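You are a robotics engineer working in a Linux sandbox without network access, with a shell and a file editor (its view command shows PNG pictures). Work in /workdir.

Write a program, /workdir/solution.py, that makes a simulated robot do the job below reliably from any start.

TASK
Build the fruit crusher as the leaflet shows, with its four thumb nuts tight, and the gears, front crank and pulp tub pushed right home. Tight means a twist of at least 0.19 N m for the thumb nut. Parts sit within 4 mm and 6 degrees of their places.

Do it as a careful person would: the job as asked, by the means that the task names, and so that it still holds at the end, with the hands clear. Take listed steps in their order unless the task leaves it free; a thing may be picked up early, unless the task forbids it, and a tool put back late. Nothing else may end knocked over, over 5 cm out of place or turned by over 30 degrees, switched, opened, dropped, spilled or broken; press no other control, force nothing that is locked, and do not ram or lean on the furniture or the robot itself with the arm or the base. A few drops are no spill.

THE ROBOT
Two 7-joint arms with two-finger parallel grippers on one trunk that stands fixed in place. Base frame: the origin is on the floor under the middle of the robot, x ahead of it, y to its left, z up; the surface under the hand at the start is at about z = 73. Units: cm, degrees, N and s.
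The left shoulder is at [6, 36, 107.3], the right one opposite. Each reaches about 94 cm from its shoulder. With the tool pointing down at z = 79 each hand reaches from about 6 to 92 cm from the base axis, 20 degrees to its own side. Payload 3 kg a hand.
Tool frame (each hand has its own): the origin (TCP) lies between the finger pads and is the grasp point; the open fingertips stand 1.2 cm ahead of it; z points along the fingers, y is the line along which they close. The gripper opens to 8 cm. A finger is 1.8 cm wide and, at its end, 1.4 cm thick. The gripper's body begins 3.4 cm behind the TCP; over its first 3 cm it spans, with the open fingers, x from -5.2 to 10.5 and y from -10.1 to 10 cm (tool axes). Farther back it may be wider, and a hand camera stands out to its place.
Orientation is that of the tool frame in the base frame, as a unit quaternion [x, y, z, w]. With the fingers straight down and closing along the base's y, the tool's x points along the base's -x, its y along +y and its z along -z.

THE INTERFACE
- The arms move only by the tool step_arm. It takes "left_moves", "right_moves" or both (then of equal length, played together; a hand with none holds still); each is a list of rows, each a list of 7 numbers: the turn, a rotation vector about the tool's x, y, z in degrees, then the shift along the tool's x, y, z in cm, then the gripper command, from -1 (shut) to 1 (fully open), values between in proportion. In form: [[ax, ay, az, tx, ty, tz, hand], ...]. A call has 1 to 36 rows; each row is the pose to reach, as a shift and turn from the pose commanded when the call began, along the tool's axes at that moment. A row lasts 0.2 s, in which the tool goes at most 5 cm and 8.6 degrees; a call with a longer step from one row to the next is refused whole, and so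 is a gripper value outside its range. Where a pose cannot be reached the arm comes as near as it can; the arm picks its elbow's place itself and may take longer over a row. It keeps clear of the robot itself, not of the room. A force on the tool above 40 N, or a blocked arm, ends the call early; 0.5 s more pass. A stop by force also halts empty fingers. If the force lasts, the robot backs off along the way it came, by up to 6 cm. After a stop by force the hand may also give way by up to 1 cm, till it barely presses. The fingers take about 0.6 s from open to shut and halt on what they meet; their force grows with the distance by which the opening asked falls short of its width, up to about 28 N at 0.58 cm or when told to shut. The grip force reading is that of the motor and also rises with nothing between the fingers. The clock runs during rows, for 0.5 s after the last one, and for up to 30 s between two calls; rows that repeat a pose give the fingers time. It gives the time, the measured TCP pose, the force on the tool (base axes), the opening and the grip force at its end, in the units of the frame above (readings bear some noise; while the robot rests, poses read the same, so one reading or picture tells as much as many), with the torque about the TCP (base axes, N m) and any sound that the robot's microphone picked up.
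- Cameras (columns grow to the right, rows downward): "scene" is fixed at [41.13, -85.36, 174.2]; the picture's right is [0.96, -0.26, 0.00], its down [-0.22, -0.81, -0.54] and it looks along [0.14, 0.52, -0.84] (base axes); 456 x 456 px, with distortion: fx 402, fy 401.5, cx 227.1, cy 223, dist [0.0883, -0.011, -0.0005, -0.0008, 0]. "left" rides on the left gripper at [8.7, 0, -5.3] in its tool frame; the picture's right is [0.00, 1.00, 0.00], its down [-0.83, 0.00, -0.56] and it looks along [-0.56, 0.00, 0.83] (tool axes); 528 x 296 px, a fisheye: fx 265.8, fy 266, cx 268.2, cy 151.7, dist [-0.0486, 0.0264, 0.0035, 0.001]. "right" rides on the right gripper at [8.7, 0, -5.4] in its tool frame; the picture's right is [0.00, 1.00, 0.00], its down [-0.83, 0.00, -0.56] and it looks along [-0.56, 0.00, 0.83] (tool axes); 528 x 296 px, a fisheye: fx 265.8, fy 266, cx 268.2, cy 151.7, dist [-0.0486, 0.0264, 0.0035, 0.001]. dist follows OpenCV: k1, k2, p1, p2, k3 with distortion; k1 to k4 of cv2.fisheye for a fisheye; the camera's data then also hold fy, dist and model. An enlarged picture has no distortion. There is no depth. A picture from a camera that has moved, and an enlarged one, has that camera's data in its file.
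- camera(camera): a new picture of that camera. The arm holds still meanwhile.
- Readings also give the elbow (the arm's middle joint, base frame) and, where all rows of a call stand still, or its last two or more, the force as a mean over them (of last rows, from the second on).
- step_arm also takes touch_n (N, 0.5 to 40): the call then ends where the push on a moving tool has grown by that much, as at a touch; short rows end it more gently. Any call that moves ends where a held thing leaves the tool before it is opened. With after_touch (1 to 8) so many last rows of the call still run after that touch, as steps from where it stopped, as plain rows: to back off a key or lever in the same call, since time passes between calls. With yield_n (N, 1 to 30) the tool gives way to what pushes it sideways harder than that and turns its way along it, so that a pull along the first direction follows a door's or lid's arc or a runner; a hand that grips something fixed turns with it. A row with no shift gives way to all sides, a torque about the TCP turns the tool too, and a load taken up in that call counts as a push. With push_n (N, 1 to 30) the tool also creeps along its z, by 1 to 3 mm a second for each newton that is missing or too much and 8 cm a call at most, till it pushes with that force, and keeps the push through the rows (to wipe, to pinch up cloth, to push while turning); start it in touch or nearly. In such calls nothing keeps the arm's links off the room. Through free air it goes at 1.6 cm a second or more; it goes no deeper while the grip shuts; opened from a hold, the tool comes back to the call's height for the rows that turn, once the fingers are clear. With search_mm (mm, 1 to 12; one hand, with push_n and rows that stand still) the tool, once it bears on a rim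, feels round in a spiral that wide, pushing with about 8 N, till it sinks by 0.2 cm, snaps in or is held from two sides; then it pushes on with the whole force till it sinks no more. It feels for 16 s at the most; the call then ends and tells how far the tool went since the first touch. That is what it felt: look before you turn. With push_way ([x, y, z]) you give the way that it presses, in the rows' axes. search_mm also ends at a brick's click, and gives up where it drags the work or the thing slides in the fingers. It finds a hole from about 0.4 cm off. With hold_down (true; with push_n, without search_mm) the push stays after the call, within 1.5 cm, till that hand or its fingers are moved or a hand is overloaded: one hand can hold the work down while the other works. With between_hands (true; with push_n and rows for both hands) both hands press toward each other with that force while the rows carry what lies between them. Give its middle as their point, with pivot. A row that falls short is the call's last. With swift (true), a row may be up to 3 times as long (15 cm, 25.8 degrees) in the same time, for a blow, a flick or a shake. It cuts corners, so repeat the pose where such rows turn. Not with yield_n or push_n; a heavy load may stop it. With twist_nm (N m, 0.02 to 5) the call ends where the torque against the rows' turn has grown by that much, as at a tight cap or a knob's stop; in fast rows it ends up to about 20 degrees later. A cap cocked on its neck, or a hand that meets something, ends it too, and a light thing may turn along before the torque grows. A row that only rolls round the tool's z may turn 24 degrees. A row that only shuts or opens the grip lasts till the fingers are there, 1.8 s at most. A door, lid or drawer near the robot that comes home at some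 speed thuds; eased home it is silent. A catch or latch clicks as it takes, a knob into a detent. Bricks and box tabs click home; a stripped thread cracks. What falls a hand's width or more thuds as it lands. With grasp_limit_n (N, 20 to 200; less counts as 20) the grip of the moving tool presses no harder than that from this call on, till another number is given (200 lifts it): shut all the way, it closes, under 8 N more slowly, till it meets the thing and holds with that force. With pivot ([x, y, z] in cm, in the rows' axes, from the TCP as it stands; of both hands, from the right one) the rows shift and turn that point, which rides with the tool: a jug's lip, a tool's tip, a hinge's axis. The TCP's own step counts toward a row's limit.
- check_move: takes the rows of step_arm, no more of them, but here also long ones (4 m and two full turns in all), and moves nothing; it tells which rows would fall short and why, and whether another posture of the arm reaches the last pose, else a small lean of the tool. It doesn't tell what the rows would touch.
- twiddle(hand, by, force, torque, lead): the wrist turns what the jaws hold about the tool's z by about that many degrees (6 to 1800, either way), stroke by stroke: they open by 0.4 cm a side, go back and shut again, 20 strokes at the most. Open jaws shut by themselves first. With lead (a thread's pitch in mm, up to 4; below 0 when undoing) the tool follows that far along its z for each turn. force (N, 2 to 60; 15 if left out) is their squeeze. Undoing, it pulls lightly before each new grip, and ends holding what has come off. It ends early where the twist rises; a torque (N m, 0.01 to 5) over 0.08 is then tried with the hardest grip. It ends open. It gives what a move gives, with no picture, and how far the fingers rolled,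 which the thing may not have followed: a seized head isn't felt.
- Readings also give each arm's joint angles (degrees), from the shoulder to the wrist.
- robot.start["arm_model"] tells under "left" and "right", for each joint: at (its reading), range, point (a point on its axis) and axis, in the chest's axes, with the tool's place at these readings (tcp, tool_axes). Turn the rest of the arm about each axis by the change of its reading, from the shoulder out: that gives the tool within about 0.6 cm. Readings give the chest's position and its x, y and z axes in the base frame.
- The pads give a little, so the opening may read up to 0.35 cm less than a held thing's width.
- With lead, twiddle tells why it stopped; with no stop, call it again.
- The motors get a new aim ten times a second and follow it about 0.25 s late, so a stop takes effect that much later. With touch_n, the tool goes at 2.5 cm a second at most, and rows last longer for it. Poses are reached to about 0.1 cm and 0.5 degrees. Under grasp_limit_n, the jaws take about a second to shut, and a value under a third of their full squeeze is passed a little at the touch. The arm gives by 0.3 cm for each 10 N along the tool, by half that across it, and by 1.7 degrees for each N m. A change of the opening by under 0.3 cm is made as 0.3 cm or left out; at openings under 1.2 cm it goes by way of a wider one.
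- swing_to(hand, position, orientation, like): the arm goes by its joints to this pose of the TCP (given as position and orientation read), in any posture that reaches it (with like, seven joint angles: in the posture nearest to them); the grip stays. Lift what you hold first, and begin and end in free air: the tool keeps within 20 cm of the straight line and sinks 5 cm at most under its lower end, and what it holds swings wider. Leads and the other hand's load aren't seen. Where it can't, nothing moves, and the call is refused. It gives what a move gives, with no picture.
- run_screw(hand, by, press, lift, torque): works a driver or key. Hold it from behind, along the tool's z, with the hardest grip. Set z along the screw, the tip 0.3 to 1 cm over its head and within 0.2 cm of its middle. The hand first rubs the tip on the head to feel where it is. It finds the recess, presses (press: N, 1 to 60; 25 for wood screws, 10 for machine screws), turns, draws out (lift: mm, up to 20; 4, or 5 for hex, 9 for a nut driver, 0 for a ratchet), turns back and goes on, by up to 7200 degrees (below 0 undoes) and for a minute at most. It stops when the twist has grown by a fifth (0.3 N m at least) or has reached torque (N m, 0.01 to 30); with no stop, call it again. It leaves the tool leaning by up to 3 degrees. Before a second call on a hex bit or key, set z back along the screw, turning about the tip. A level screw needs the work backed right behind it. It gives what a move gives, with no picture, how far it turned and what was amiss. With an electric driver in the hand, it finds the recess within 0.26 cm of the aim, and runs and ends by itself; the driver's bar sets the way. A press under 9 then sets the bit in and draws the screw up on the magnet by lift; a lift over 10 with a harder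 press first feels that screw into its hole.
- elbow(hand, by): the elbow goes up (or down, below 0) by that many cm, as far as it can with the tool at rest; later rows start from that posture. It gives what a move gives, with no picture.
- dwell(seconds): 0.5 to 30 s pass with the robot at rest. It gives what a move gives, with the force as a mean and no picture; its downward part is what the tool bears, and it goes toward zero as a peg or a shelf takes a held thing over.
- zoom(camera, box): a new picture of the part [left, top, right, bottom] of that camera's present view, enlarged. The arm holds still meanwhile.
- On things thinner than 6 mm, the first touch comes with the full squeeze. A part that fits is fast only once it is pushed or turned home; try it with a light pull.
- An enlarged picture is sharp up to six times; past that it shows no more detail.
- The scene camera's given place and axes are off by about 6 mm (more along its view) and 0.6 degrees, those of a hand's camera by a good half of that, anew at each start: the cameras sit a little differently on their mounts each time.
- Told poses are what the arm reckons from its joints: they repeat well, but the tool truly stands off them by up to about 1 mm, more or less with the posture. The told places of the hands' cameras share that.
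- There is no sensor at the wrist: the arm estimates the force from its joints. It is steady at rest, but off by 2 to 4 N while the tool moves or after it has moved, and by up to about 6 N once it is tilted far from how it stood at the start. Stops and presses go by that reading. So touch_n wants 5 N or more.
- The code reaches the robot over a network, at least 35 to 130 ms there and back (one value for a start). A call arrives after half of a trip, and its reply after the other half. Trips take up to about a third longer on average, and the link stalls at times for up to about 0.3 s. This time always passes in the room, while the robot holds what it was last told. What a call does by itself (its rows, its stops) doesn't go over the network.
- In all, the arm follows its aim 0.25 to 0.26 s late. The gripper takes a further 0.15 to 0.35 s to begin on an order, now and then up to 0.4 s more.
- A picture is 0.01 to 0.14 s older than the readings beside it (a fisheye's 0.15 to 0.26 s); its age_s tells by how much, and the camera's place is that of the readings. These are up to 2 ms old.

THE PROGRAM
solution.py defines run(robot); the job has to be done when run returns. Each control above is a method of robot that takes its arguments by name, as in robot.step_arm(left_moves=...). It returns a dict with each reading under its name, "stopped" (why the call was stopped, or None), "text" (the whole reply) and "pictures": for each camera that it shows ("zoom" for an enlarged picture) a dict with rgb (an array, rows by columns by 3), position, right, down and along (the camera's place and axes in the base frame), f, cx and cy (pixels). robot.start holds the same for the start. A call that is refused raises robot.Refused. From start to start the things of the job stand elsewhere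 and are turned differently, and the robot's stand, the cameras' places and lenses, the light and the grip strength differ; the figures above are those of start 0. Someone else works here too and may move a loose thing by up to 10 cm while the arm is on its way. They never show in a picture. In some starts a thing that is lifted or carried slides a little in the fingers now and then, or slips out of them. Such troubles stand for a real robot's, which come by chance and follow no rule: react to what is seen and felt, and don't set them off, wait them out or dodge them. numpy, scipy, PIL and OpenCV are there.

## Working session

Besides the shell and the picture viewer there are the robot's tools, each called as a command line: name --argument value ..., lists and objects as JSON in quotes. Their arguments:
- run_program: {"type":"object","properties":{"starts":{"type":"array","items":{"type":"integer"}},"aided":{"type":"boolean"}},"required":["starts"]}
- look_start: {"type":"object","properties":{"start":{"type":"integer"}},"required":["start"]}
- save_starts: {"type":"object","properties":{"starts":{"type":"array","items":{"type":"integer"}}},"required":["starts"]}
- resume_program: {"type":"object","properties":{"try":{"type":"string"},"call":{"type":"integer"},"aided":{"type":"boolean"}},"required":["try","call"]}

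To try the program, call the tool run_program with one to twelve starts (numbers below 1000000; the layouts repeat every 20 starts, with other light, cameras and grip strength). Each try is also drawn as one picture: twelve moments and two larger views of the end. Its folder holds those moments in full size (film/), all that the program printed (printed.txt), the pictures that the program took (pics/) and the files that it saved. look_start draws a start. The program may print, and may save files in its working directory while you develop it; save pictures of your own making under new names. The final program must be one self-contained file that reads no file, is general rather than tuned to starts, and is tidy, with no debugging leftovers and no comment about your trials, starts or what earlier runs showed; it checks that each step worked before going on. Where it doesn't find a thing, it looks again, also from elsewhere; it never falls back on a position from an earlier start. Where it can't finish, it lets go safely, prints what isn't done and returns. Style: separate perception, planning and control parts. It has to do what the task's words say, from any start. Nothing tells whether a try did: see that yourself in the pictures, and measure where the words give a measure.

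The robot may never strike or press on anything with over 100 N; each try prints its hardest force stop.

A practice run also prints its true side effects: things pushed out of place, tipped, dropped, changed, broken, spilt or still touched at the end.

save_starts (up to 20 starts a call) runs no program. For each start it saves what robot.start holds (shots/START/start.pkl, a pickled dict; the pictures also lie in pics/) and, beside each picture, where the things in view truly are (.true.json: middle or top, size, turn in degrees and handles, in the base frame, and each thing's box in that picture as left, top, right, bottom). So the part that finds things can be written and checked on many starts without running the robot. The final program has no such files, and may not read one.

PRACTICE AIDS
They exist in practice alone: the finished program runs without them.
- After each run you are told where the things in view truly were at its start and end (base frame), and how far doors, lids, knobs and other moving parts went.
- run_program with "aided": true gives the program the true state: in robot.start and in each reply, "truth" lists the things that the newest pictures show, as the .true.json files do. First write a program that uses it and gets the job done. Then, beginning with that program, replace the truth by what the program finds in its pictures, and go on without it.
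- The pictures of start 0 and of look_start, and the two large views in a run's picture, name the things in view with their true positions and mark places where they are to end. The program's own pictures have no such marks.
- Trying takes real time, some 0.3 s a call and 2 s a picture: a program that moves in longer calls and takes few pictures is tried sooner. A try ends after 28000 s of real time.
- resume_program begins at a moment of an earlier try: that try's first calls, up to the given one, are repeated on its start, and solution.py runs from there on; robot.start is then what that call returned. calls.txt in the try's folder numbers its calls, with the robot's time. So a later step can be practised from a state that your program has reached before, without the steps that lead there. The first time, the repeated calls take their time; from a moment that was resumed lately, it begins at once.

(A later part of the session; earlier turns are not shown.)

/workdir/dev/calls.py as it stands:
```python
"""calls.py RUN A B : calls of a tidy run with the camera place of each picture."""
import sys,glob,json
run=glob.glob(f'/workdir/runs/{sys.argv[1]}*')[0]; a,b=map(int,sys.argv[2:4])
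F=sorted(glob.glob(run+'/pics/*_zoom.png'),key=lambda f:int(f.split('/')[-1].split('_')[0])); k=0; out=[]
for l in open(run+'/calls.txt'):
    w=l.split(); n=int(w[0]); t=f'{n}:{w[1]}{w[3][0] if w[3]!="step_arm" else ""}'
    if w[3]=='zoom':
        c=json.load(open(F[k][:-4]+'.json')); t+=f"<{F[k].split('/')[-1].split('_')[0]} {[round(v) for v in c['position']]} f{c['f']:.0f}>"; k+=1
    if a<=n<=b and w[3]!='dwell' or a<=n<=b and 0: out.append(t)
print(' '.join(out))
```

run_program --starts '[331,315,319,316,304,308]'

```text
start 331: the program ran to its end; ended at 2226 s after 778 calls; force stops 0; side effects: none; picture: runs/066_start331/film.png
truly, at the start (base frame, cm): bearing block middle [46.9, 18.8, 74.3], turned -132.0 degrees; bearing block middle [53.6, 41.0, 74.3], turned 71.0 degrees; bearing block middle [44.1, 40.3, 74.3], turned -112.0 degrees; bearing block middle [51.3, 31.2, 74.3], turned -122.0 degrees; fluted roller middle [59.9, -33.9, 76.6], turned -2.0 degrees; gear middle [44.2, -43.5, 77.1], turned -32.0 degrees; keeper bar middle [36.3, -10.5, 73.5], turned -2.0 degrees; fluted roller middle [68.2, -34.2, 76.6], turned 178.0 degrees; gear middle [41.4, -48.1, 77.1], turned -32.0 degrees; keeper bar middle [53.7, -20.2, 73.5], turned -88.0 degrees; crank middle [41.7, -31.3, 74.1], turned -1.0 degrees; hopper middle [62.9, 30.4, 76.9], turned 90.0 degrees; pulp tub middle [66.9, 13.7, 75.5], turned -88.0 degrees; thumb nut middle [39.7, 34.4, 74.6], turned -83.0 degrees; thumb nut middle [53.0, 15.1, 74.6], turned -126.0 degrees; thumb nut middle [38.8, 20.5, 74.6], turned 17.0 degrees
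truly, at the end (base frame, cm): bearing block middle [57.4, 0.6, 84.2], turned -90.0 degrees; bearing block middle [62.6, -10.6, 84.2], turned 90.0 degrees; bearing block middle [62.6, 0.6, 84.2], turned -90.0 degrees; bearing block middle [57.4, -10.6, 84.2], turned -90.0 degrees; fluted roller middle [62.5, -6.6, 84.5], turned 0.0 degrees; gear middle [62.5, -12.6, 84.5], turned 0.0 degrees; keeper bar middle [60.0, 0.6, 86.0], turned -90.0 degrees; fluted roller middle [57.4, -6.6, 84.5], turned 180.0 degrees; gear middle [57.4, -12.6, 84.5], turned 180.0 degrees; keeper bar middle [60.0, -10.6, 86.0], turned -90.0 degrees; crank middle [57.2, -17.2, 81.0], turned 179.0 degrees; hopper middle [60.1, -5.0, 91.4], turned 90.0 degrees; pulp tub middle [58.4, -5.1, 77.1], turned -90.0 degrees; thumb nut middle [68.5, 0.6, 88.1], turned -75.0 degrees; thumb nut middle [68.5, -10.6, 88.1], turned -136.0 degrees; thumb nut middle [51.5, 0.6, 88.1], turned 4.0 degrees
front left bearing block: the part slipped out of the fingers
crank: the part slipped out of the fingers
pulp tub: the part slipped out of the fingers
The fruit crusher is built.

start 315: the program ran to its end; ended at 2135 s after 775 calls; force stops 0; side effects: none; picture: runs/066_start315/film.png
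truly, at the start (base frame, cm): bearing block middle [53.4, 28.0, 74.3], turned -130.0 degrees; bearing block middle [48.9, 13.8, 74.3], turned -127.0 degrees; bearing block middle [48.0, -5.5, 74.3], turned 23.0 degrees; bearing block middle [40.0, 25.6, 74.3], turned 113.0 degrees; fluted roller middle [58.6, -51.8, 76.6], turned -13.0 degrees; gear middle [47.2, -55.2, 77.1], turned -20.0 degrees; keeper bar middle [39.1, -19.8, 73.5], turned 9.0 degrees; fluted roller middle [66.7, -53.8, 76.6], turned 167.0 degrees; gear middle [45.3, -60.3, 77.1], turned -20.0 degrees; keeper bar middle [57.0, -32.9, 73.5], turned -82.0 degrees; crank middle [45.0, -43.0, 74.1], turned -3.0 degrees; hopper middle [69.8, 20.7, 76.9], turned -154.0 degrees; pulp tub middle [65.0, -0.2, 75.5], turned -63.0 degrees; thumb nut middle [52.8, 21.6, 74.6], turned -87.0 degrees; thumb nut middle [51.4, 2.1, 74.6], turned -70.0 degrees; thumb nut middle [39.7, 9.1, 74.6], turned -29.0 degrees
truly, at the end (base frame, cm): bearing block middle [62.6, -14.4, 84.2], turned -90.0 degrees; bearing block middle [62.6, -25.6, 84.2], turned -90.0 degrees; bearing block middle [57.4, -25.6, 84.2], turned 90.0 degrees; bearing block middle [57.4, -14.4, 84.2], turned 90.0 degrees; fluted roller middle [62.6, -21.6, 84.5], turned 0.0 degrees; gear middle [62.6, -27.6, 84.5], turned 0.0 degrees; keeper bar middle [60.0, -14.4, 86.0], turned 90.0 degrees; fluted roller middle [57.4, -21.6, 84.5], turned 180.0 degrees; gear middle [57.4, -27.6, 84.5], turned -180.0 degrees; keeper bar middle [60.0, -25.6, 86.0], turned 90.0 degrees; crank middle [57.4, -32.3, 81.1], turned -109.0 degrees; hopper middle [60.0, -20.1, 91.4], turned -90.0 degrees; pulp tub middle [58.4, -20.0, 77.1], turned -90.0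 degrees; thumb nut middle [68.5, -14.4, 88.1], turned -85.0 degrees; thumb nut middle [68.5, -25.6, 88.1], turned -79.0 degrees; thumb nut middle [51.5, -14.4, 88.1], turned -39.0 degrees
rear left bearing block: the part slipped out of the fingers
front right thumb nut: the part slipped out of the fingers
crank: the part slipped out of the fingers
hopper: the hopper doesn't sit in the hand as it should
hopper: the part slipped out of the fingers
pulp tub: the part slipped out of the fingers
The fruit crusher is built.

start 319: the program ran to its end; ended at 2010 s after 685 calls; force stops 1, the hardest at 50 N; side effects: none; picture: runs/066_start319/film.png
truly, at the start (base frame, cm): bearing block middle [46.8, 20.7, 74.3], turned 124.0 degrees; bearing block middle [62.9, 1.8, 74.3], turned 132.0 degrees; bearing block middle [53.4, -11.6, 74.3], turned 165.0 degrees; bearing block middle [65.0, 8.2, 74.3], turned -127.0 degrees; fluted roller middle [64.9, -58.7, 76.6], turned -11.0 degrees; gear middle [47.2, -58.2, 77.1], turned -10.0 degrees; keeper bar middle [43.7, -27.0, 73.5], turned -6.0 degrees; fluted roller middle [73.1, -60.3, 76.6], turned 169.0 degrees; gear middle [46.2, -63.5, 77.1], turned -10.0 degrees; keeper bar middle [48.8, -19.8, 73.5], turned 3.0 degrees; crank middle [46.4, -43.7, 74.1], turned 15.0 degrees; hopper middle [81.6, 12.1, 76.9], turned -102.0 degrees; pulp tub middle [73.1, -8.8, 75.5], turned -102.0 degrees; thumb nut middle [54.4, 12.7, 74.6], turned -78.0 degrees; thumb nut middle [47.9, 13.8, 74.6], turned -81.0 degrees; thumb nut middle [54.7, 4.4, 74.6], turned -73.0 degrees
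truly, at the end (base frame, cm): bearing block middle [67.5, -19.4, 84.2], turned 90.0 degrees; bearing block middle [62.4, -19.4, 84.2], turned 90.0 degrees; bearing block middle [67.6, -30.6, 84.2], turned 90.0 degrees; bearing block middle [62.4, -30.6, 84.2], turned -90.0 degrees; fluted roller middle [67.5, -26.6, 84.5], turned 0.0 degrees; gear middle [67.5, -32.6, 84.5], turned 0.0 degrees; keeper bar middle [65.0, -19.4, 86.0], turned -90.0 degrees; fluted roller middle [62.4, -26.6, 84.5], turned 180.0 degrees; gear middle [62.4, -32.6, 84.5], turned 180.0 degrees; keeper bar middle [65.0, -30.7, 86.0], turned -90.0 degrees; crank middle [62.3, -37.3, 81.0], turned -166.0 degrees; hopper middle [65.0, -25.1, 91.4], turned -90.0 degrees; pulp tub middle [63.4, -25.3, 77.1], turned -90.0 degrees; thumb nut middle [56.5, -19.4, 88.1], turned -101.0 degrees; thumb nut middle [73.5, -19.4, 88.1], turned -90.0 degrees; thumb nut middle [73.5, -30.6, 88.1], turned -76.0 degrees
rear left bearing block: the block is not where it was
front left bearing block: the part slipped out of the fingers
rear gear: the part slipped out of the fingers
The fruit crusher is built.

start 316: the program ran to its end; ended at 2164 s after 734 calls; force stops 0; side effects: none; picture: runs/066_start316/film.png
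truly, at the start (base frame, cm): bearing block middle [52.4, 36.2, 74.3], turned -61.0 degrees; bearing block middle [44.0, 10.6, 74.3], turned 78.0 degrees; bearing block middle [83.3, 11.5, 74.3], turned -74.0 degrees; bearing block middle [74.8, 4.7, 74.3], turned 177.0 degrees; fluted roller middle [57.5, -31.6, 76.6], turned -4.0 degrees; gear middle [42.0, -42.2, 77.1], turned 36.0 degrees; keeper bar middle [38.8, -0.2, 73.5], turned 5.0 degrees; fluted roller middle [65.8, -32.2, 76.6], turned 176.0 degrees; gear middle [45.1, -46.5, 77.1], turned 36.0 degrees; keeper bar middle [43.8, -7.4, 73.5], turned -2.0 degrees; crank middle [46.6, -25.5, 74.1], turned 15.0 degrees; hopper middle [69.8, 39.5, 76.9], turned -19.0 degrees; pulp tub middle [61.7, 18.3, 75.5], turned -89.0 degrees; thumb nut middle [37.6, 33.6, 74.6], turned 17.0 degrees; thumb nut middle [48.7, 22.2, 74.6], turned -55.0 degrees; thumb nut middle [53.1, 8.7, 74.6], turned -105.0 degrees
truly, at the end (base frame, cm): bearing block middle [62.6, 0.6, 84.2], turned -90.0 degrees; bearing block middle [57.4, 0.6, 84.2], turned 90.0 degrees; bearing block middle [62.6, -10.6, 84.2], turned -90.0 degrees; bearing block middle [57.4, -10.6, 84.2], turned 90.0 degrees; fluted roller middle [62.6, -6.6, 84.5], turned 0.0 degrees; keeper bar middle [60.1, 0.6, 86.0], turned 90.0 degrees; fluted roller middle [57.4, -6.6, 84.5], turned 180.0 degrees; gear middle [62.6, -12.6, 84.5], turned 0.0 degrees; keeper bar middle [60.1, -10.6, 86.0], turned -90.0 degrees; crank middle [57.5, -17.2, 81.0], turned 1.0 degrees; hopper middle [60.0, -5.1, 91.4], turned -90.0 degrees; pulp tub middle [58.4, -4.9, 77.1], turned -90.0 degrees; thumb nut middle [68.5, 0.6, 88.1], turned -48.0 degrees; thumb nut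 middle [51.5, 0.6, 88.1], turned -64.0 degrees; thumb nut middle [51.5, -10.6, 88.1], turned -126.0 degrees; thumb nut middle [68.5, -10.6, 88.1], turned 168.0 degrees
rear gear: the part slipped out of the fingers
front gear: the part slipped out of the fingers
The fruit crusher is built.

start 304: the program ran to its end; ended at 2063 s after 712 calls; force stops 0; side effects: none; picture: runs/066_start304/film.png
truly, at the start (base frame, cm): bearing block middle [37.3, 7.4, 74.3], turned 177.0 degrees; bearing block middle [56.3, 18.0, 74.3], turned 141.0 degrees; bearing block middle [49.8, 18.3, 74.3], turned -130.0 degrees; bearing block middle [55.3, 4.9, 74.3], turned -123.0 degrees; fluted roller middle [58.3, -49.8, 76.6], turned 10.0 degrees; gear middle [47.3, -52.3, 77.1], turned -1.0 degrees; keeper bar middle [41.2, -12.1, 73.5], turned 23.0 degrees; fluted roller middle [66.6, -48.4, 76.6], turned -170.0 degrees; gear middle [47.2, -57.7, 77.1], turned -1.0 degrees; keeper bar middle [50.2, -30.3, 73.5], turned 78.0 degrees; crank middle [42.9, -40.1, 74.1], turned 0.0 degrees; hopper middle [55.2, 33.0, 76.9], turned -111.0 degrees; pulp tub middle [69.5, 4.6, 75.5], turned -104.0 degrees; thumb nut middle [41.6, 23.0, 74.6], turned -38.0 degrees; thumb nut middle [44.7, 18.2, 74.6], turned -88.0 degrees; thumb nut middle [40.0, 12.7, 74.6], turned 161.0 degrees
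truly, at the end (base frame, cm): bearing block middle [57.4, -9.4, 84.2], turned 90.0 degrees; bearing block middle [62.6, -9.4, 84.2], turned 90.0 degrees; bearing block middle [57.4, -20.6, 84.2], turned -90.0 degrees; bearing block middle [62.6, -20.6, 84.2], turned -90.0 degrees; fluted roller middle [57.4, -16.6, 84.5], turned 180.0 degrees; gear middle [62.6, -22.6, 84.5], turned 0.0 degrees; keeper bar middle [60.0, -9.5, 86.0], turned -90.0 degrees; fluted roller middle [62.6, -16.6, 84.5], turned 0.0 degrees; gear middle [57.4, -22.6, 84.5], turned 180.0 degrees; keeper bar middle [59.9, -20.6, 86.0], turned 90.0 degrees; crank middle [57.3, -27.3, 81.1], turned -141.0 degrees; hopper middle [60.0, -15.1, 91.4], turned -90.0 degrees; pulp tub middle [58.4, -14.9, 77.1], turned -90.0 degrees; thumb nut middle [51.5, -20.6, 88.1], turned 49.0 degrees; thumb nut middle [68.5, -9.4, 88.1], turned -94.0 degrees; thumb nut middle [51.5, -9.4, 88.1], turned 148.0 degrees
rear left thumb nut: the jaws missed the nut
The fruit crusher is built.

start 308: the program ran to its end; ended at 2028 s after 725 calls; force stops 1, the hardest at 40 N; side effects: none; picture: runs/066_start308/film.png
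truly, at the start (base frame, cm): bearing block middle [49.1, 37.2, 74.3], turned 121.0 degrees; bearing block middle [45.7, 22.5, 74.3], turned -132.0 degrees; bearing block middle [30.6, 1.1, 74.3], turned -174.0 degrees; bearing block middle [42.4, 11.4, 74.3], turned 41.0 degrees; fluted roller middle [52.5, -40.1, 76.6], turned -9.0 degrees; gear middle [39.6, -43.6, 77.1], turned -1.0 degrees; keeper bar middle [35.2, -2.8, 73.5], turned -5.0 degrees; fluted roller middle [60.7, -41.4, 76.6], turned 171.0 degrees; gear middle [39.4, -49.0, 77.1], turned -1.0 degrees; keeper bar middle [39.5, -5.0, 73.5], turned 0.0 degrees; crank middle [50.3, -23.2, 74.1], turned 20.0 degrees; hopper middle [72.9, 34.3, 76.9], turned -160.0 degrees; pulp tub middle [58.8, 14.7, 75.5], turned 108.0 degrees; thumb nut middle [34.1, 34.0, 74.6], turned -86.0 degrees; thumb nut middle [32.5, 28.1, 74.6], turned -77.0 degrees; thumb nut middle [43.9, 29.4, 74.6], turned -90.0 degrees
truly, at the end (base frame, cm): bearing block middle [57.6, 0.6, 84.2], turned 90.0 degrees; bearing block middle [52.4, 0.6, 84.2], turned -90.0 degrees; bearing block middle [52.4, -10.6, 84.2], turned -90.0 degrees; bearing block middle [57.6, -10.6, 84.2], turned 90.0 degrees; fluted roller middle [57.6, -6.6, 84.5], turned 0.0 degrees; gear middle [57.6, -12.6, 84.5], turned 0.0 degrees; keeper bar middle [55.0, 0.5, 86.0], turned -90.0 degrees; fluted roller middle [52.4, -6.6, 84.5], turned 180.0 degrees; gear middle [52.3, -12.6, 84.5], turned 180.0 degrees; keeper bar middle [55.0, -10.6, 86.0], turned 90.0 degrees; crank middle [52.3, -17.2, 81.0], turned 176.0 degrees; hopper middle [54.9, -5.0, 91.4], turned -90.0 degrees; pulp tub middle [53.4, -5.0, 77.1], turned -90.0 degrees; thumb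 nut middle [63.5, 0.6, 88.1], turned -98.0 degrees; thumb nut middle [63.5, -10.6, 88.1], turned -82.0 degrees; thumb nut middle [46.5, 0.6, 88.1], turned -108.0 degrees
left keeper bar: something is in the hand's way
left keeper bar: the bar is not where it was
pulp tub: the part slipped out of the fingers
pulp tub: the jaws missed the tub
pulp tub: the jaws missed the tub
The fruit crusher is built.
```

```bash
cd /workdir && python3 - <<'EOF'
import glob
for r in ('066_start319','066_start308','063_start322'):
    C=[l.split() for l in open(f'runs/{r}/calls.txt')]
    print(r,[ (C[i][0],C[i][1]) for i in range(len(C)-1) if C[i][3]=='dwell' and C[i+1][3]!='zoom'])
EOF
python3 dev/calls.py 066_start319 455 560 | fold -w 3500 | head -2; echo; python3 dev/calls.py 066_start308 225 300
```

```text
066_start319 [('84', '150.9'), ('138', '261.0'), ('483', '1622.9')]
066_start308 [('248', '439.3'), ('256', '458.9'), ('642', '1846.8'), ('667', '1895.9'), ('677', '1911.6')]
063_start322 [('275', '508.7')]
455:1430.9t 456:1432.2 457:1496.0t 458:1496.7 459:1553.5t 460:1554.2 461:1592.8t 462:1593.5 463:1595.7 465:1596.8z<521 [53, -38, 103] f874> 466:1599.0 468:1600.0z<524 [62, -45, 99] f1247> 469:1604.8 471:1605.9z<527 [41, -48, 91] f1294> 472:1607.6 474:1608.7z<530 [42, -42, 91] f1283> 475:1612.1 477:1613.2z<533 [39, -57, 92] f991> 478:1614.8 479:1617.6 480:1618.7 481:1620.0 482:1621.4 484:1623.9 485:1626.9 487:1628.0z<543 [62, -45, 99] f1247> 488:1631.7 490:1632.8z<546 [44, -56, 120] f472> 491:1647.0 493:1648.0z<550 [47, -58, 103] f1045> 494:1650.9 496:1652.0z<553 [36, -65, 100] f1050> 497:1656.2 499:1657.3z<556 [47, -45, 100] f1050> 500:1672.1 502:1673.2z<559 [41, -42, 91] f1285> 503:1676.6 505:1677.7z<562 [39, -57, 92] f994> 506:1679.3 507:1682.1 508:1683.5 509:1684.8 510:1686.5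 512:1687.7z<569 [39, -57, 88] f655> 513:1693.0 514:1696.1 516:1697.2z<573 [60, -37, 95] f504> 517:1699.3 519:1700.4z<576 [60, -37, 93] f440> 520:1702.2 521:1704.6 522:1706.1 523:1707.2 524:1709.4 526:1710.5z<583 [61, -34, 100] f743> 527:1714.8 528:1715.8e 529:1719.0 530:1720.9 531:1726.1 532:1727.0 533:1729.2 535:1730.3z<592 [68, -49, 93] f780> 536:1733.0 538:1734.1z<596 [62, -45, 99] f1254> 539:1735.8 541:1736.8z<599 [56, -45, 99] f1250> 542:1740.2 544:1741.3z<602 [38, -62, 92] f993> 545:1742.9 546:1745.7 547:1746.8 548:1748.0 549:1749.8 551:1750.9z<609 [38, -62, 89] f655> 552:1756.5 553:1759.7 555:1760.9z<613 [55, -37, 95] f509> 556:1762.9 558:1764.0z<616 [55, -37, 94] f456> 559:1765.8 560:1768.2

225:390.2z<260 [52, -7, 112] f496> 226:392.1 228:393.3z<263 [52, -8, 110] f464> 229:398.1 230:404.7 231:407.1 232:407.8 233:411.0 234:411.8 235:413.5 236:415.6 238:416.8z<274 [51, -26, 94] f473> 239:421.0 240:424.0 241:425.0e 242:428.6 243:432.2 245:433.4z<282 [36, 6, 87] f378> 246:435.1 247:437.7 249:441.5 250:445.6 251:449.2 252:452.6 253:456.0 255:457.2z<293 [35, -11, 87] f374> 257:461.1 258:463.5 260:464.7z<298 [32, -5, 120] f471> 261:467.7 263:468.8z<301 [34, -10, 103] f575> 264:471.6 266:472.8z<304 [37, -24, 99] f575> 267:477.0 268:478.2e 270:479.4z<309 [20, -6, 99] f577> 271:488.4 272:489.7e 273:493.5 274:497.3 276:498.4z<315 [34, -1, 87] f375> 277:500.0 278:502.8 279:503.9 280:505.9 282:507.1z<322 [34, -1, 85] f242> 283:510.9 284:514.0 285:515.6 286:516.7e 288:517.8z<328 [64, 0, 97] f271> 289:519.8 291:520.9z<331 [64, 0, 96] f262> 292:522.7 293:525.1 294:526.9 295:528.0 296:530.2 298:531.4z<339 [64, 0, 100] f341> 299:537.4 300:540.9
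```

```bash
cd /workdir && cat > solution.py <<'EOF'
def run(robot):
    t=robot.start['text'].split('\n')
    print('\n'.join(l for l in t if not l.startswith(('chest','left_j','right_j','left_e','right_e'))))
    for x in robot.start.get('truth') or []:
        if 'gear' in x['name'] or 'bar' in x['name']: print(x['name'],x['centre'],x['yaw'])
EOF
```

```text
(no output)
```

resume_program --try "066_start308" --call 247 --aided true

```text
start 308: the program ran to its end; ended at 438 s after 0 calls; force stops 0; side effects: gr keeper is still touched; picture: runs/067_start308/film.png
truly, at the start (base frame, cm): bearing block middle [49.1, 37.2, 74.3], turned 121.0 degrees; bearing block middle [45.7, 22.5, 74.3], turned -132.0 degrees; bearing block middle [30.6, 1.1, 74.3], turned -174.0 degrees; bearing block middle [42.4, 11.4, 74.3], turned 41.0 degrees; fluted roller middle [52.5, -40.1, 76.6], turned -9.0 degrees; gear middle [39.6, -43.6, 77.1], turned -1.0 degrees; keeper bar middle [35.2, -2.8, 73.5], turned -5.0 degrees; fluted roller middle [60.7, -41.4, 76.6], turned 171.0 degrees; gear middle [39.4, -49.0, 77.1], turned -1.0 degrees; keeper bar middle [39.5, -5.0, 73.5], turned 0.0 degrees; crank middle [50.3, -23.2, 74.1], turned 20.0 degrees; hopper middle [72.9, 34.3, 76.9], turned -160.0 degrees; pulp tub middle [58.8, 14.7, 75.5], turned 108.0 degrees; thumb nut middle [34.1, 34.0, 74.6], turned -86.0 degrees; thumb nut middle [32.5, 28.1, 74.6], turned -77.0 degrees; thumb nut middle [43.9, 29.4, 74.6], turned -90.0 degrees
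truly, at the end (base frame, cm): bearing block middle [57.6, 0.6, 84.2], turned 90.0 degrees; bearing block middle [52.4, 0.6, 84.2], turned -90.0 degrees; bearing block middle [52.3, -10.7, 84.2], turned -90.0 degrees; bearing block middle [57.6, -10.7, 84.2], turned 90.0 degrees; fluted roller middle [57.6, -6.6, 84.5], turned 0.0 degrees; gear middle [39.6, -43.6, 77.1], turned -1.0 degrees; keeper bar middle [33.6, -9.9, 73.5], turned -5.0 degrees; fluted roller middle [52.4, -6.7, 84.5], turned 0.0 degrees; gear middle [39.4, -49.0, 77.1], turned -1.0 degrees; keeper bar middle [39.5, -5.0, 73.5], turned 0.0 degrees; crank middle [50.3, -23.2, 74.1], turned 20.0 degrees; hopper middle [72.9, 34.3, 76.9], turned -160.0 degrees; pulp tub middle [58.8, 14.7, 75.5], turned 108.0 degrees; thumb nut middle [34.1, 34.0, 74.6], turned -86.0 degrees; thumb nut middle [32.5, 28.1, 74.6], turned -77.0 degrees; thumb nut middle [43.9, 29.4, 74.6], turned -90.0 degrees
time: 437.7
left_position: [35.34, -2.85, 75.22]
left_orientation: [0.737, 0.676, -0.003, 0.0]
left_force: [-0.4, -0.1, 1.3]
left_moment: [0.04, -0.07, 0.19]
left_gripper_width: 2.88
left_grasp_force: 0.1
right_position: [20.01, -75.01, 111.62]
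right_orientation: [0.501, 0.866, 0.0, -0.002]
right_force: [-1.2, -0.3, 1.2]
right_moment: [0.17, -0.08, -0.01]
right_gripper_width: 1.68
right_grasp_force: 0.1
left joints allow a turn about the tool's z of: [210.0, -210.0]
stopped in row 10 (left hand): the force on the tool changed by as much as was asked; the commanded pose now lies on the row's line, as far along as the tool got
gear [39.6, -43.6, 77.1] -1.0
keeper bar [33.6, -9.9, 73.5] -5.0
gear [39.4, -49.0, 77.1] -1.0
keeper bar [39.5, -5.0, 73.5] 0.0
```

resume_program --try "066_start319" --call 485 --aided true

```text
start 319: the program ran to its end; ended at 1627 s after 0 calls; force stops 0; side effects: none; picture: runs/068_start319/film.png
truly, at the start (base frame, cm): bearing block middle [46.8, 20.7, 74.3], turned 124.0 degrees; bearing block middle [62.9, 1.8, 74.3], turned 132.0 degrees; bearing block middle [53.4, -11.6, 74.3], turned 165.0 degrees; bearing block middle [65.0, 8.2, 74.3], turned -127.0 degrees; fluted roller middle [64.9, -58.7, 76.6], turned -11.0 degrees; gear middle [47.2, -58.2, 77.1], turned -10.0 degrees; keeper bar middle [43.7, -27.0, 73.5], turned -6.0 degrees; fluted roller middle [73.1, -60.3, 76.6], turned 169.0 degrees; gear middle [46.2, -63.5, 77.1], turned -10.0 degrees; keeper bar middle [48.8, -19.8, 73.5], turned 3.0 degrees; crank middle [46.4, -43.7, 74.1], turned 15.0 degrees; hopper middle [81.6, 12.1, 76.9], turned -102.0 degrees; pulp tub middle [73.1, -8.8, 75.5], turned -102.0 degrees; thumb nut middle [54.4, 12.7, 74.6], turned -78.0 degrees; thumb nut middle [47.9, 13.8, 74.6], turned -81.0 degrees; thumb nut middle [54.7, 4.4, 74.6], turned -73.0 degrees
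truly, at the end (base frame, cm): bearing block middle [67.6, -19.4, 84.2], turned 90.0 degrees; bearing block middle [62.4, -19.4, 84.2], turned 90.0 degrees; bearing block middle [67.6, -30.7, 84.2], turned 90.0 degrees; bearing block middle [62.4, -30.7, 84.2], turned -90.0 degrees; fluted roller middle [67.6, -26.6, 84.5], turned 0.0 degrees; gear middle [47.2, -58.2, 77.1], turned -10.0 degrees; keeper bar middle [65.0, -19.4, 86.0], turned -90.0 degrees; fluted roller middle [62.4, -26.6, 84.5], turned 0.0 degrees; gear middle [46.2, -63.5, 77.2], turned -10.0 degrees; keeper bar middle [65.0, -30.7, 86.0], turned -90.0 degrees; crank middle [46.4, -43.7, 74.1], turned 15.0 degrees; hopper middle [81.6, 12.1, 76.9], turned -102.0 degrees; pulp tub middle [73.1, -8.8, 75.5], turned -102.0 degrees; thumb nut middle [56.5, -19.4, 88.1], turned -101.0 degrees; thumb nut middle [73.5, -19.4, 88.1], turned -90.0 degrees; thumb nut middle [73.5, -30.6, 88.1], turned -76.0 degrees
time: 1626.9
left_position: [20.05, 76.02, 111.68]
left_orientation: [-0.498, 0.867, 0.002, 0.001]
left_force: [-0.2, 2.2, -0.3]
left_moment: [-0.16, -0.07, -0.15]
left_gripper_width: 4.1
left_grasp_force: 0.0
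right_position: [66.07, -37.14, 94.7]
right_orientation: [-0.5, 0.865, 0.023, 0.038]
right_force: [0.6, -0.1, -2.2]
right_moment: [0.26, -0.15, -0.09]
right_gripper_width: 0.0
right_grasp_force: 34.1
right joints allow a turn about the tool's z of: [190.0, -150.0]
gear [47.2, -58.2, 77.1] -10.0
keeper bar [65.0, -19.4, 86.0] -90.0
gear [46.2, -63.5, 77.2] -10.0
keeper bar [65.0, -30.7, 86.0] -90.0
```

```bash
cd /workdir && cp dev/final_7.py solution.py; python3 - <<'EOF'
import glob
def show(r,a,b):
    C=[l.split() for l in open(f'runs/{r}/calls.txt')]; out=[]
    for p,c in zip(C,C[1:]):
        if a<=int(c[0])<=b and c[3]!='dwell': out.append('Z' if c[3]=='zoom' else f'{float(c[1])-float(p[1]):.1f}'+('' if c[3]=='step_arm' else c[3][0]))
    print(r,' '.join(out),'\n')
show('066_start319',505,685); show('063_start322',494,704); show('066_start308',480,725); show('064_start330',440,631)
EOF
```

```text
066_start319 Z 1.6 2.8 1.4 1.3 1.7 Z 5.3 3.1 Z 2.1 Z 1.8 2.4 1.5 1.1 2.2 Z 4.3 1.0e 3.2 1.9 5.2 0.9 2.2 Z 2.7 Z 1.7 Z 3.4 Z 1.6 2.8 1.1 1.2 1.8 Z 5.6 3.2 Z 2.0 Z 1.8 2.4 1.5 1.2 2.1 Z 4.5 3.2 1.9 5.3 1.0 2.2 Z 3.0 Z 2.8 Z 1.6 2.5 1.0 1.9 Z 3.4 2.2 Z 2.1 Z 2.1 2.5 4.4 0.7 1.2 2.1 Z 2.7 3.1 1.6 7.0 0.9 2.2 Z 4.4 3.5 2.7 1.8 1.1 1.2 2.1 Z 2.3 2.8 1.1 1.2 1.1 2.2 Z 4.2 4.4 4.2 Z 1.7 2.7 1.2 1.9 Z 5.1 1.8 Z 2.0 Z 2.2 2.3 1.0 1.4 2.2 Z 4.2 3.5 Z 1.6 2.5 1.1 2.0 Z 3.4 3.0 9.2 Z 2.1 Z 1.9 2.3 4.0 4.5 1.1 2.2 1.6 3.2 6.5 5.5 1.3 2.1 Z 5.1 4.3 1.3e 

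063_start322 3.2 Z 1.5 2.7 1.2 1.3 2.0 Z 3.9 3.2 Z 1.8 Z 1.6 2.6 1.6 1.6 2.2 Z 4.1 3.2 2.0 4.0 1.0 2.3 Z 2.5 Z 1.6 Z 3.3 Z 1.5 2.8 1.2 1.4 2.0 Z 4.3 3.2 0.9e Z 1.7 Z 1.6 2.8 1.7 1.6 1.0 Z 1.7 2.2 1.9 1.2 2.2 Z 4.3 3.2 2.1 4.1 1.0 2.2 Z 3.0 1.1e Z 9.8 3.2 1.9e 5.7s 3.5 3.2 Z 1.5 2.6 1.3 2.0 Z 3.7 3.2 4.8 6.6 1.2 2.2 Z 3.4 3.0 1.1e 4.0 4.0 1.6e Z 1.6 2.7 1.2 2.1 Z 5.0 4.6 Z 1.8 Z 1.9 2.4 4.6 1.6 2.3 Z 2.6 0.9e 3.2 1.6 4.6 1.0 2.2 Z 2.5 0.9e 2.8 2.4 1.0 1.2 2.2 Z 5.3 1.6e 4.8 Z 1.6 2.8 1.2 2.0 Z 3.5 3.3 1.9 Z 2.0 Z 2.1 2.5 1.0 1.5 2.2 Z 4.4 3.5 Z 1.6 2.8 1.2 2.0 Z 3.5 3.0 9.1 Z 1.6 Z 1.5 2.4 4.0 4.6 1.2 2.3 1.9 3.2 6.6 5.5 1.0 2.2 Z 4.4 3.9 2.0e 

066_start308 Z 5.6 3.2 Z 2.1 Z 1.9 2.4 1.6 1.3 2.2 Z 4.2 1.2e 3.2 2.0 4.5 1.0 2.2 Z 2.8 Z 1.7 Z 3.3 Z 1.6 2.6 1.2 0.7 1.8 Z 5.7 3.2 Z 2.1 Z 1.8 2.4 0.8 1.0 0.9 Z 1.9 2.3 1.2 1.0 2.6 1.5 1.2 2.2 Z 4.4 0.9e 3.1 2.0 4.2 1.0 2.2 Z 2.8 0.8e Z 2.8 0.8e Z 1.6 2.8 1.2 1.9 Z 2.8 2.2 0.9e Z 2.1 Z 2.1 2.3 4.2 0.8 1.2 2.1 Z 2.8 0.9e 3.2 1.5 6.6 1.0 2.2 Z 4.6 3.4 1.2e 2.5 1.8 1.2 1.2 2.2 Z 2.8 2.5 1.8 1.0 1.2 2.2 Z 4.9 4.0 3.8 Z 1.6 2.6 1.2 1.9 Z 5.1 1.6 Z 2.2 Z 2.5 2.1 1.0 1.2 2.2 Z 4.3 Z 1.6 2.5 1.4 1.5 0.7 2.2 4.6 Z 6.0 Z 2.0 Z 4.3 Z 12.0 Z 1.6 2.5 1.2 1.2 2.2 Z 2.2 1.9 Z 1.5 2.6 1.4 1.1 2.2 2.2 4.8 Z 5.8 Z 2.0 Z 4.3 Z 11.4 Z 1.6 2.7 1.2 2.0 Z 4.2 4.0 3.8 9.1 Z 1.7 Z 1.7 2.4 4.0 4.6 1.5 2.2 1.5 3.1 6.6 4.9 1.2 2.2 Z 4.3 3.8 1.8e 

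064_start330 3.4 4.4 Z 4.9 Z 3.6 3.4 1.1e Z 3.7 Z 1.5 2.5 1.2 1.2 2.0 Z 4.6 3.1 Z 1.8 Z 1.6 2.4 1.7 1.5 2.1 Z 4.1 0.8e 3.2 1.9 4.4 1.0 2.1 Z 2.4 Z 1.6 Z 3.0 Z 1.5 2.7 1.2 1.2 2.0 Z 5.1 3.1 0.9e Z 1.7 Z 1.6 2.6 1.5 1.4 2.1 Z 4.2 0.9e 3.1 2.2 4.2 1.0 2.1 Z 2.7 0.8e Z 2.2 0.9e Z 1.6 2.6 1.1 2.0 Z 3.1 2.3 1.1e Z 1.8 Z 1.8 2.3 4.6 0.7 1.5 2.2 Z 2.7 0.8e 3.2 1.4 5.7 0.9 2.2 Z 4.1 3.4 0.8e 2.6 1.7 1.0 1.3 2.2 Z 4.6 3.4 3.3 Z 1.6 2.7 1.1 2.0 Z 4.9 1.7 Z 2.0 Z 2.3 2.3 1.0 2.1 2.1 Z 4.4 Z 1.7 2.6 1.1 2.0 Z 4.8 9.0 Z 1.8 Z 1.7 2.4 3.9 4.6 1.6 2.2 1.9 3.2 6.7 4.9 0.9 2.2 Z 4.4 3.9 1.8e 
```

```bash
cd /workdir && cmp solution.py dev/final_7.py && ls runs | grep -E "start3(3[3-9]|4[0-9]|5[0-9])"
```

```text
(no output)
```

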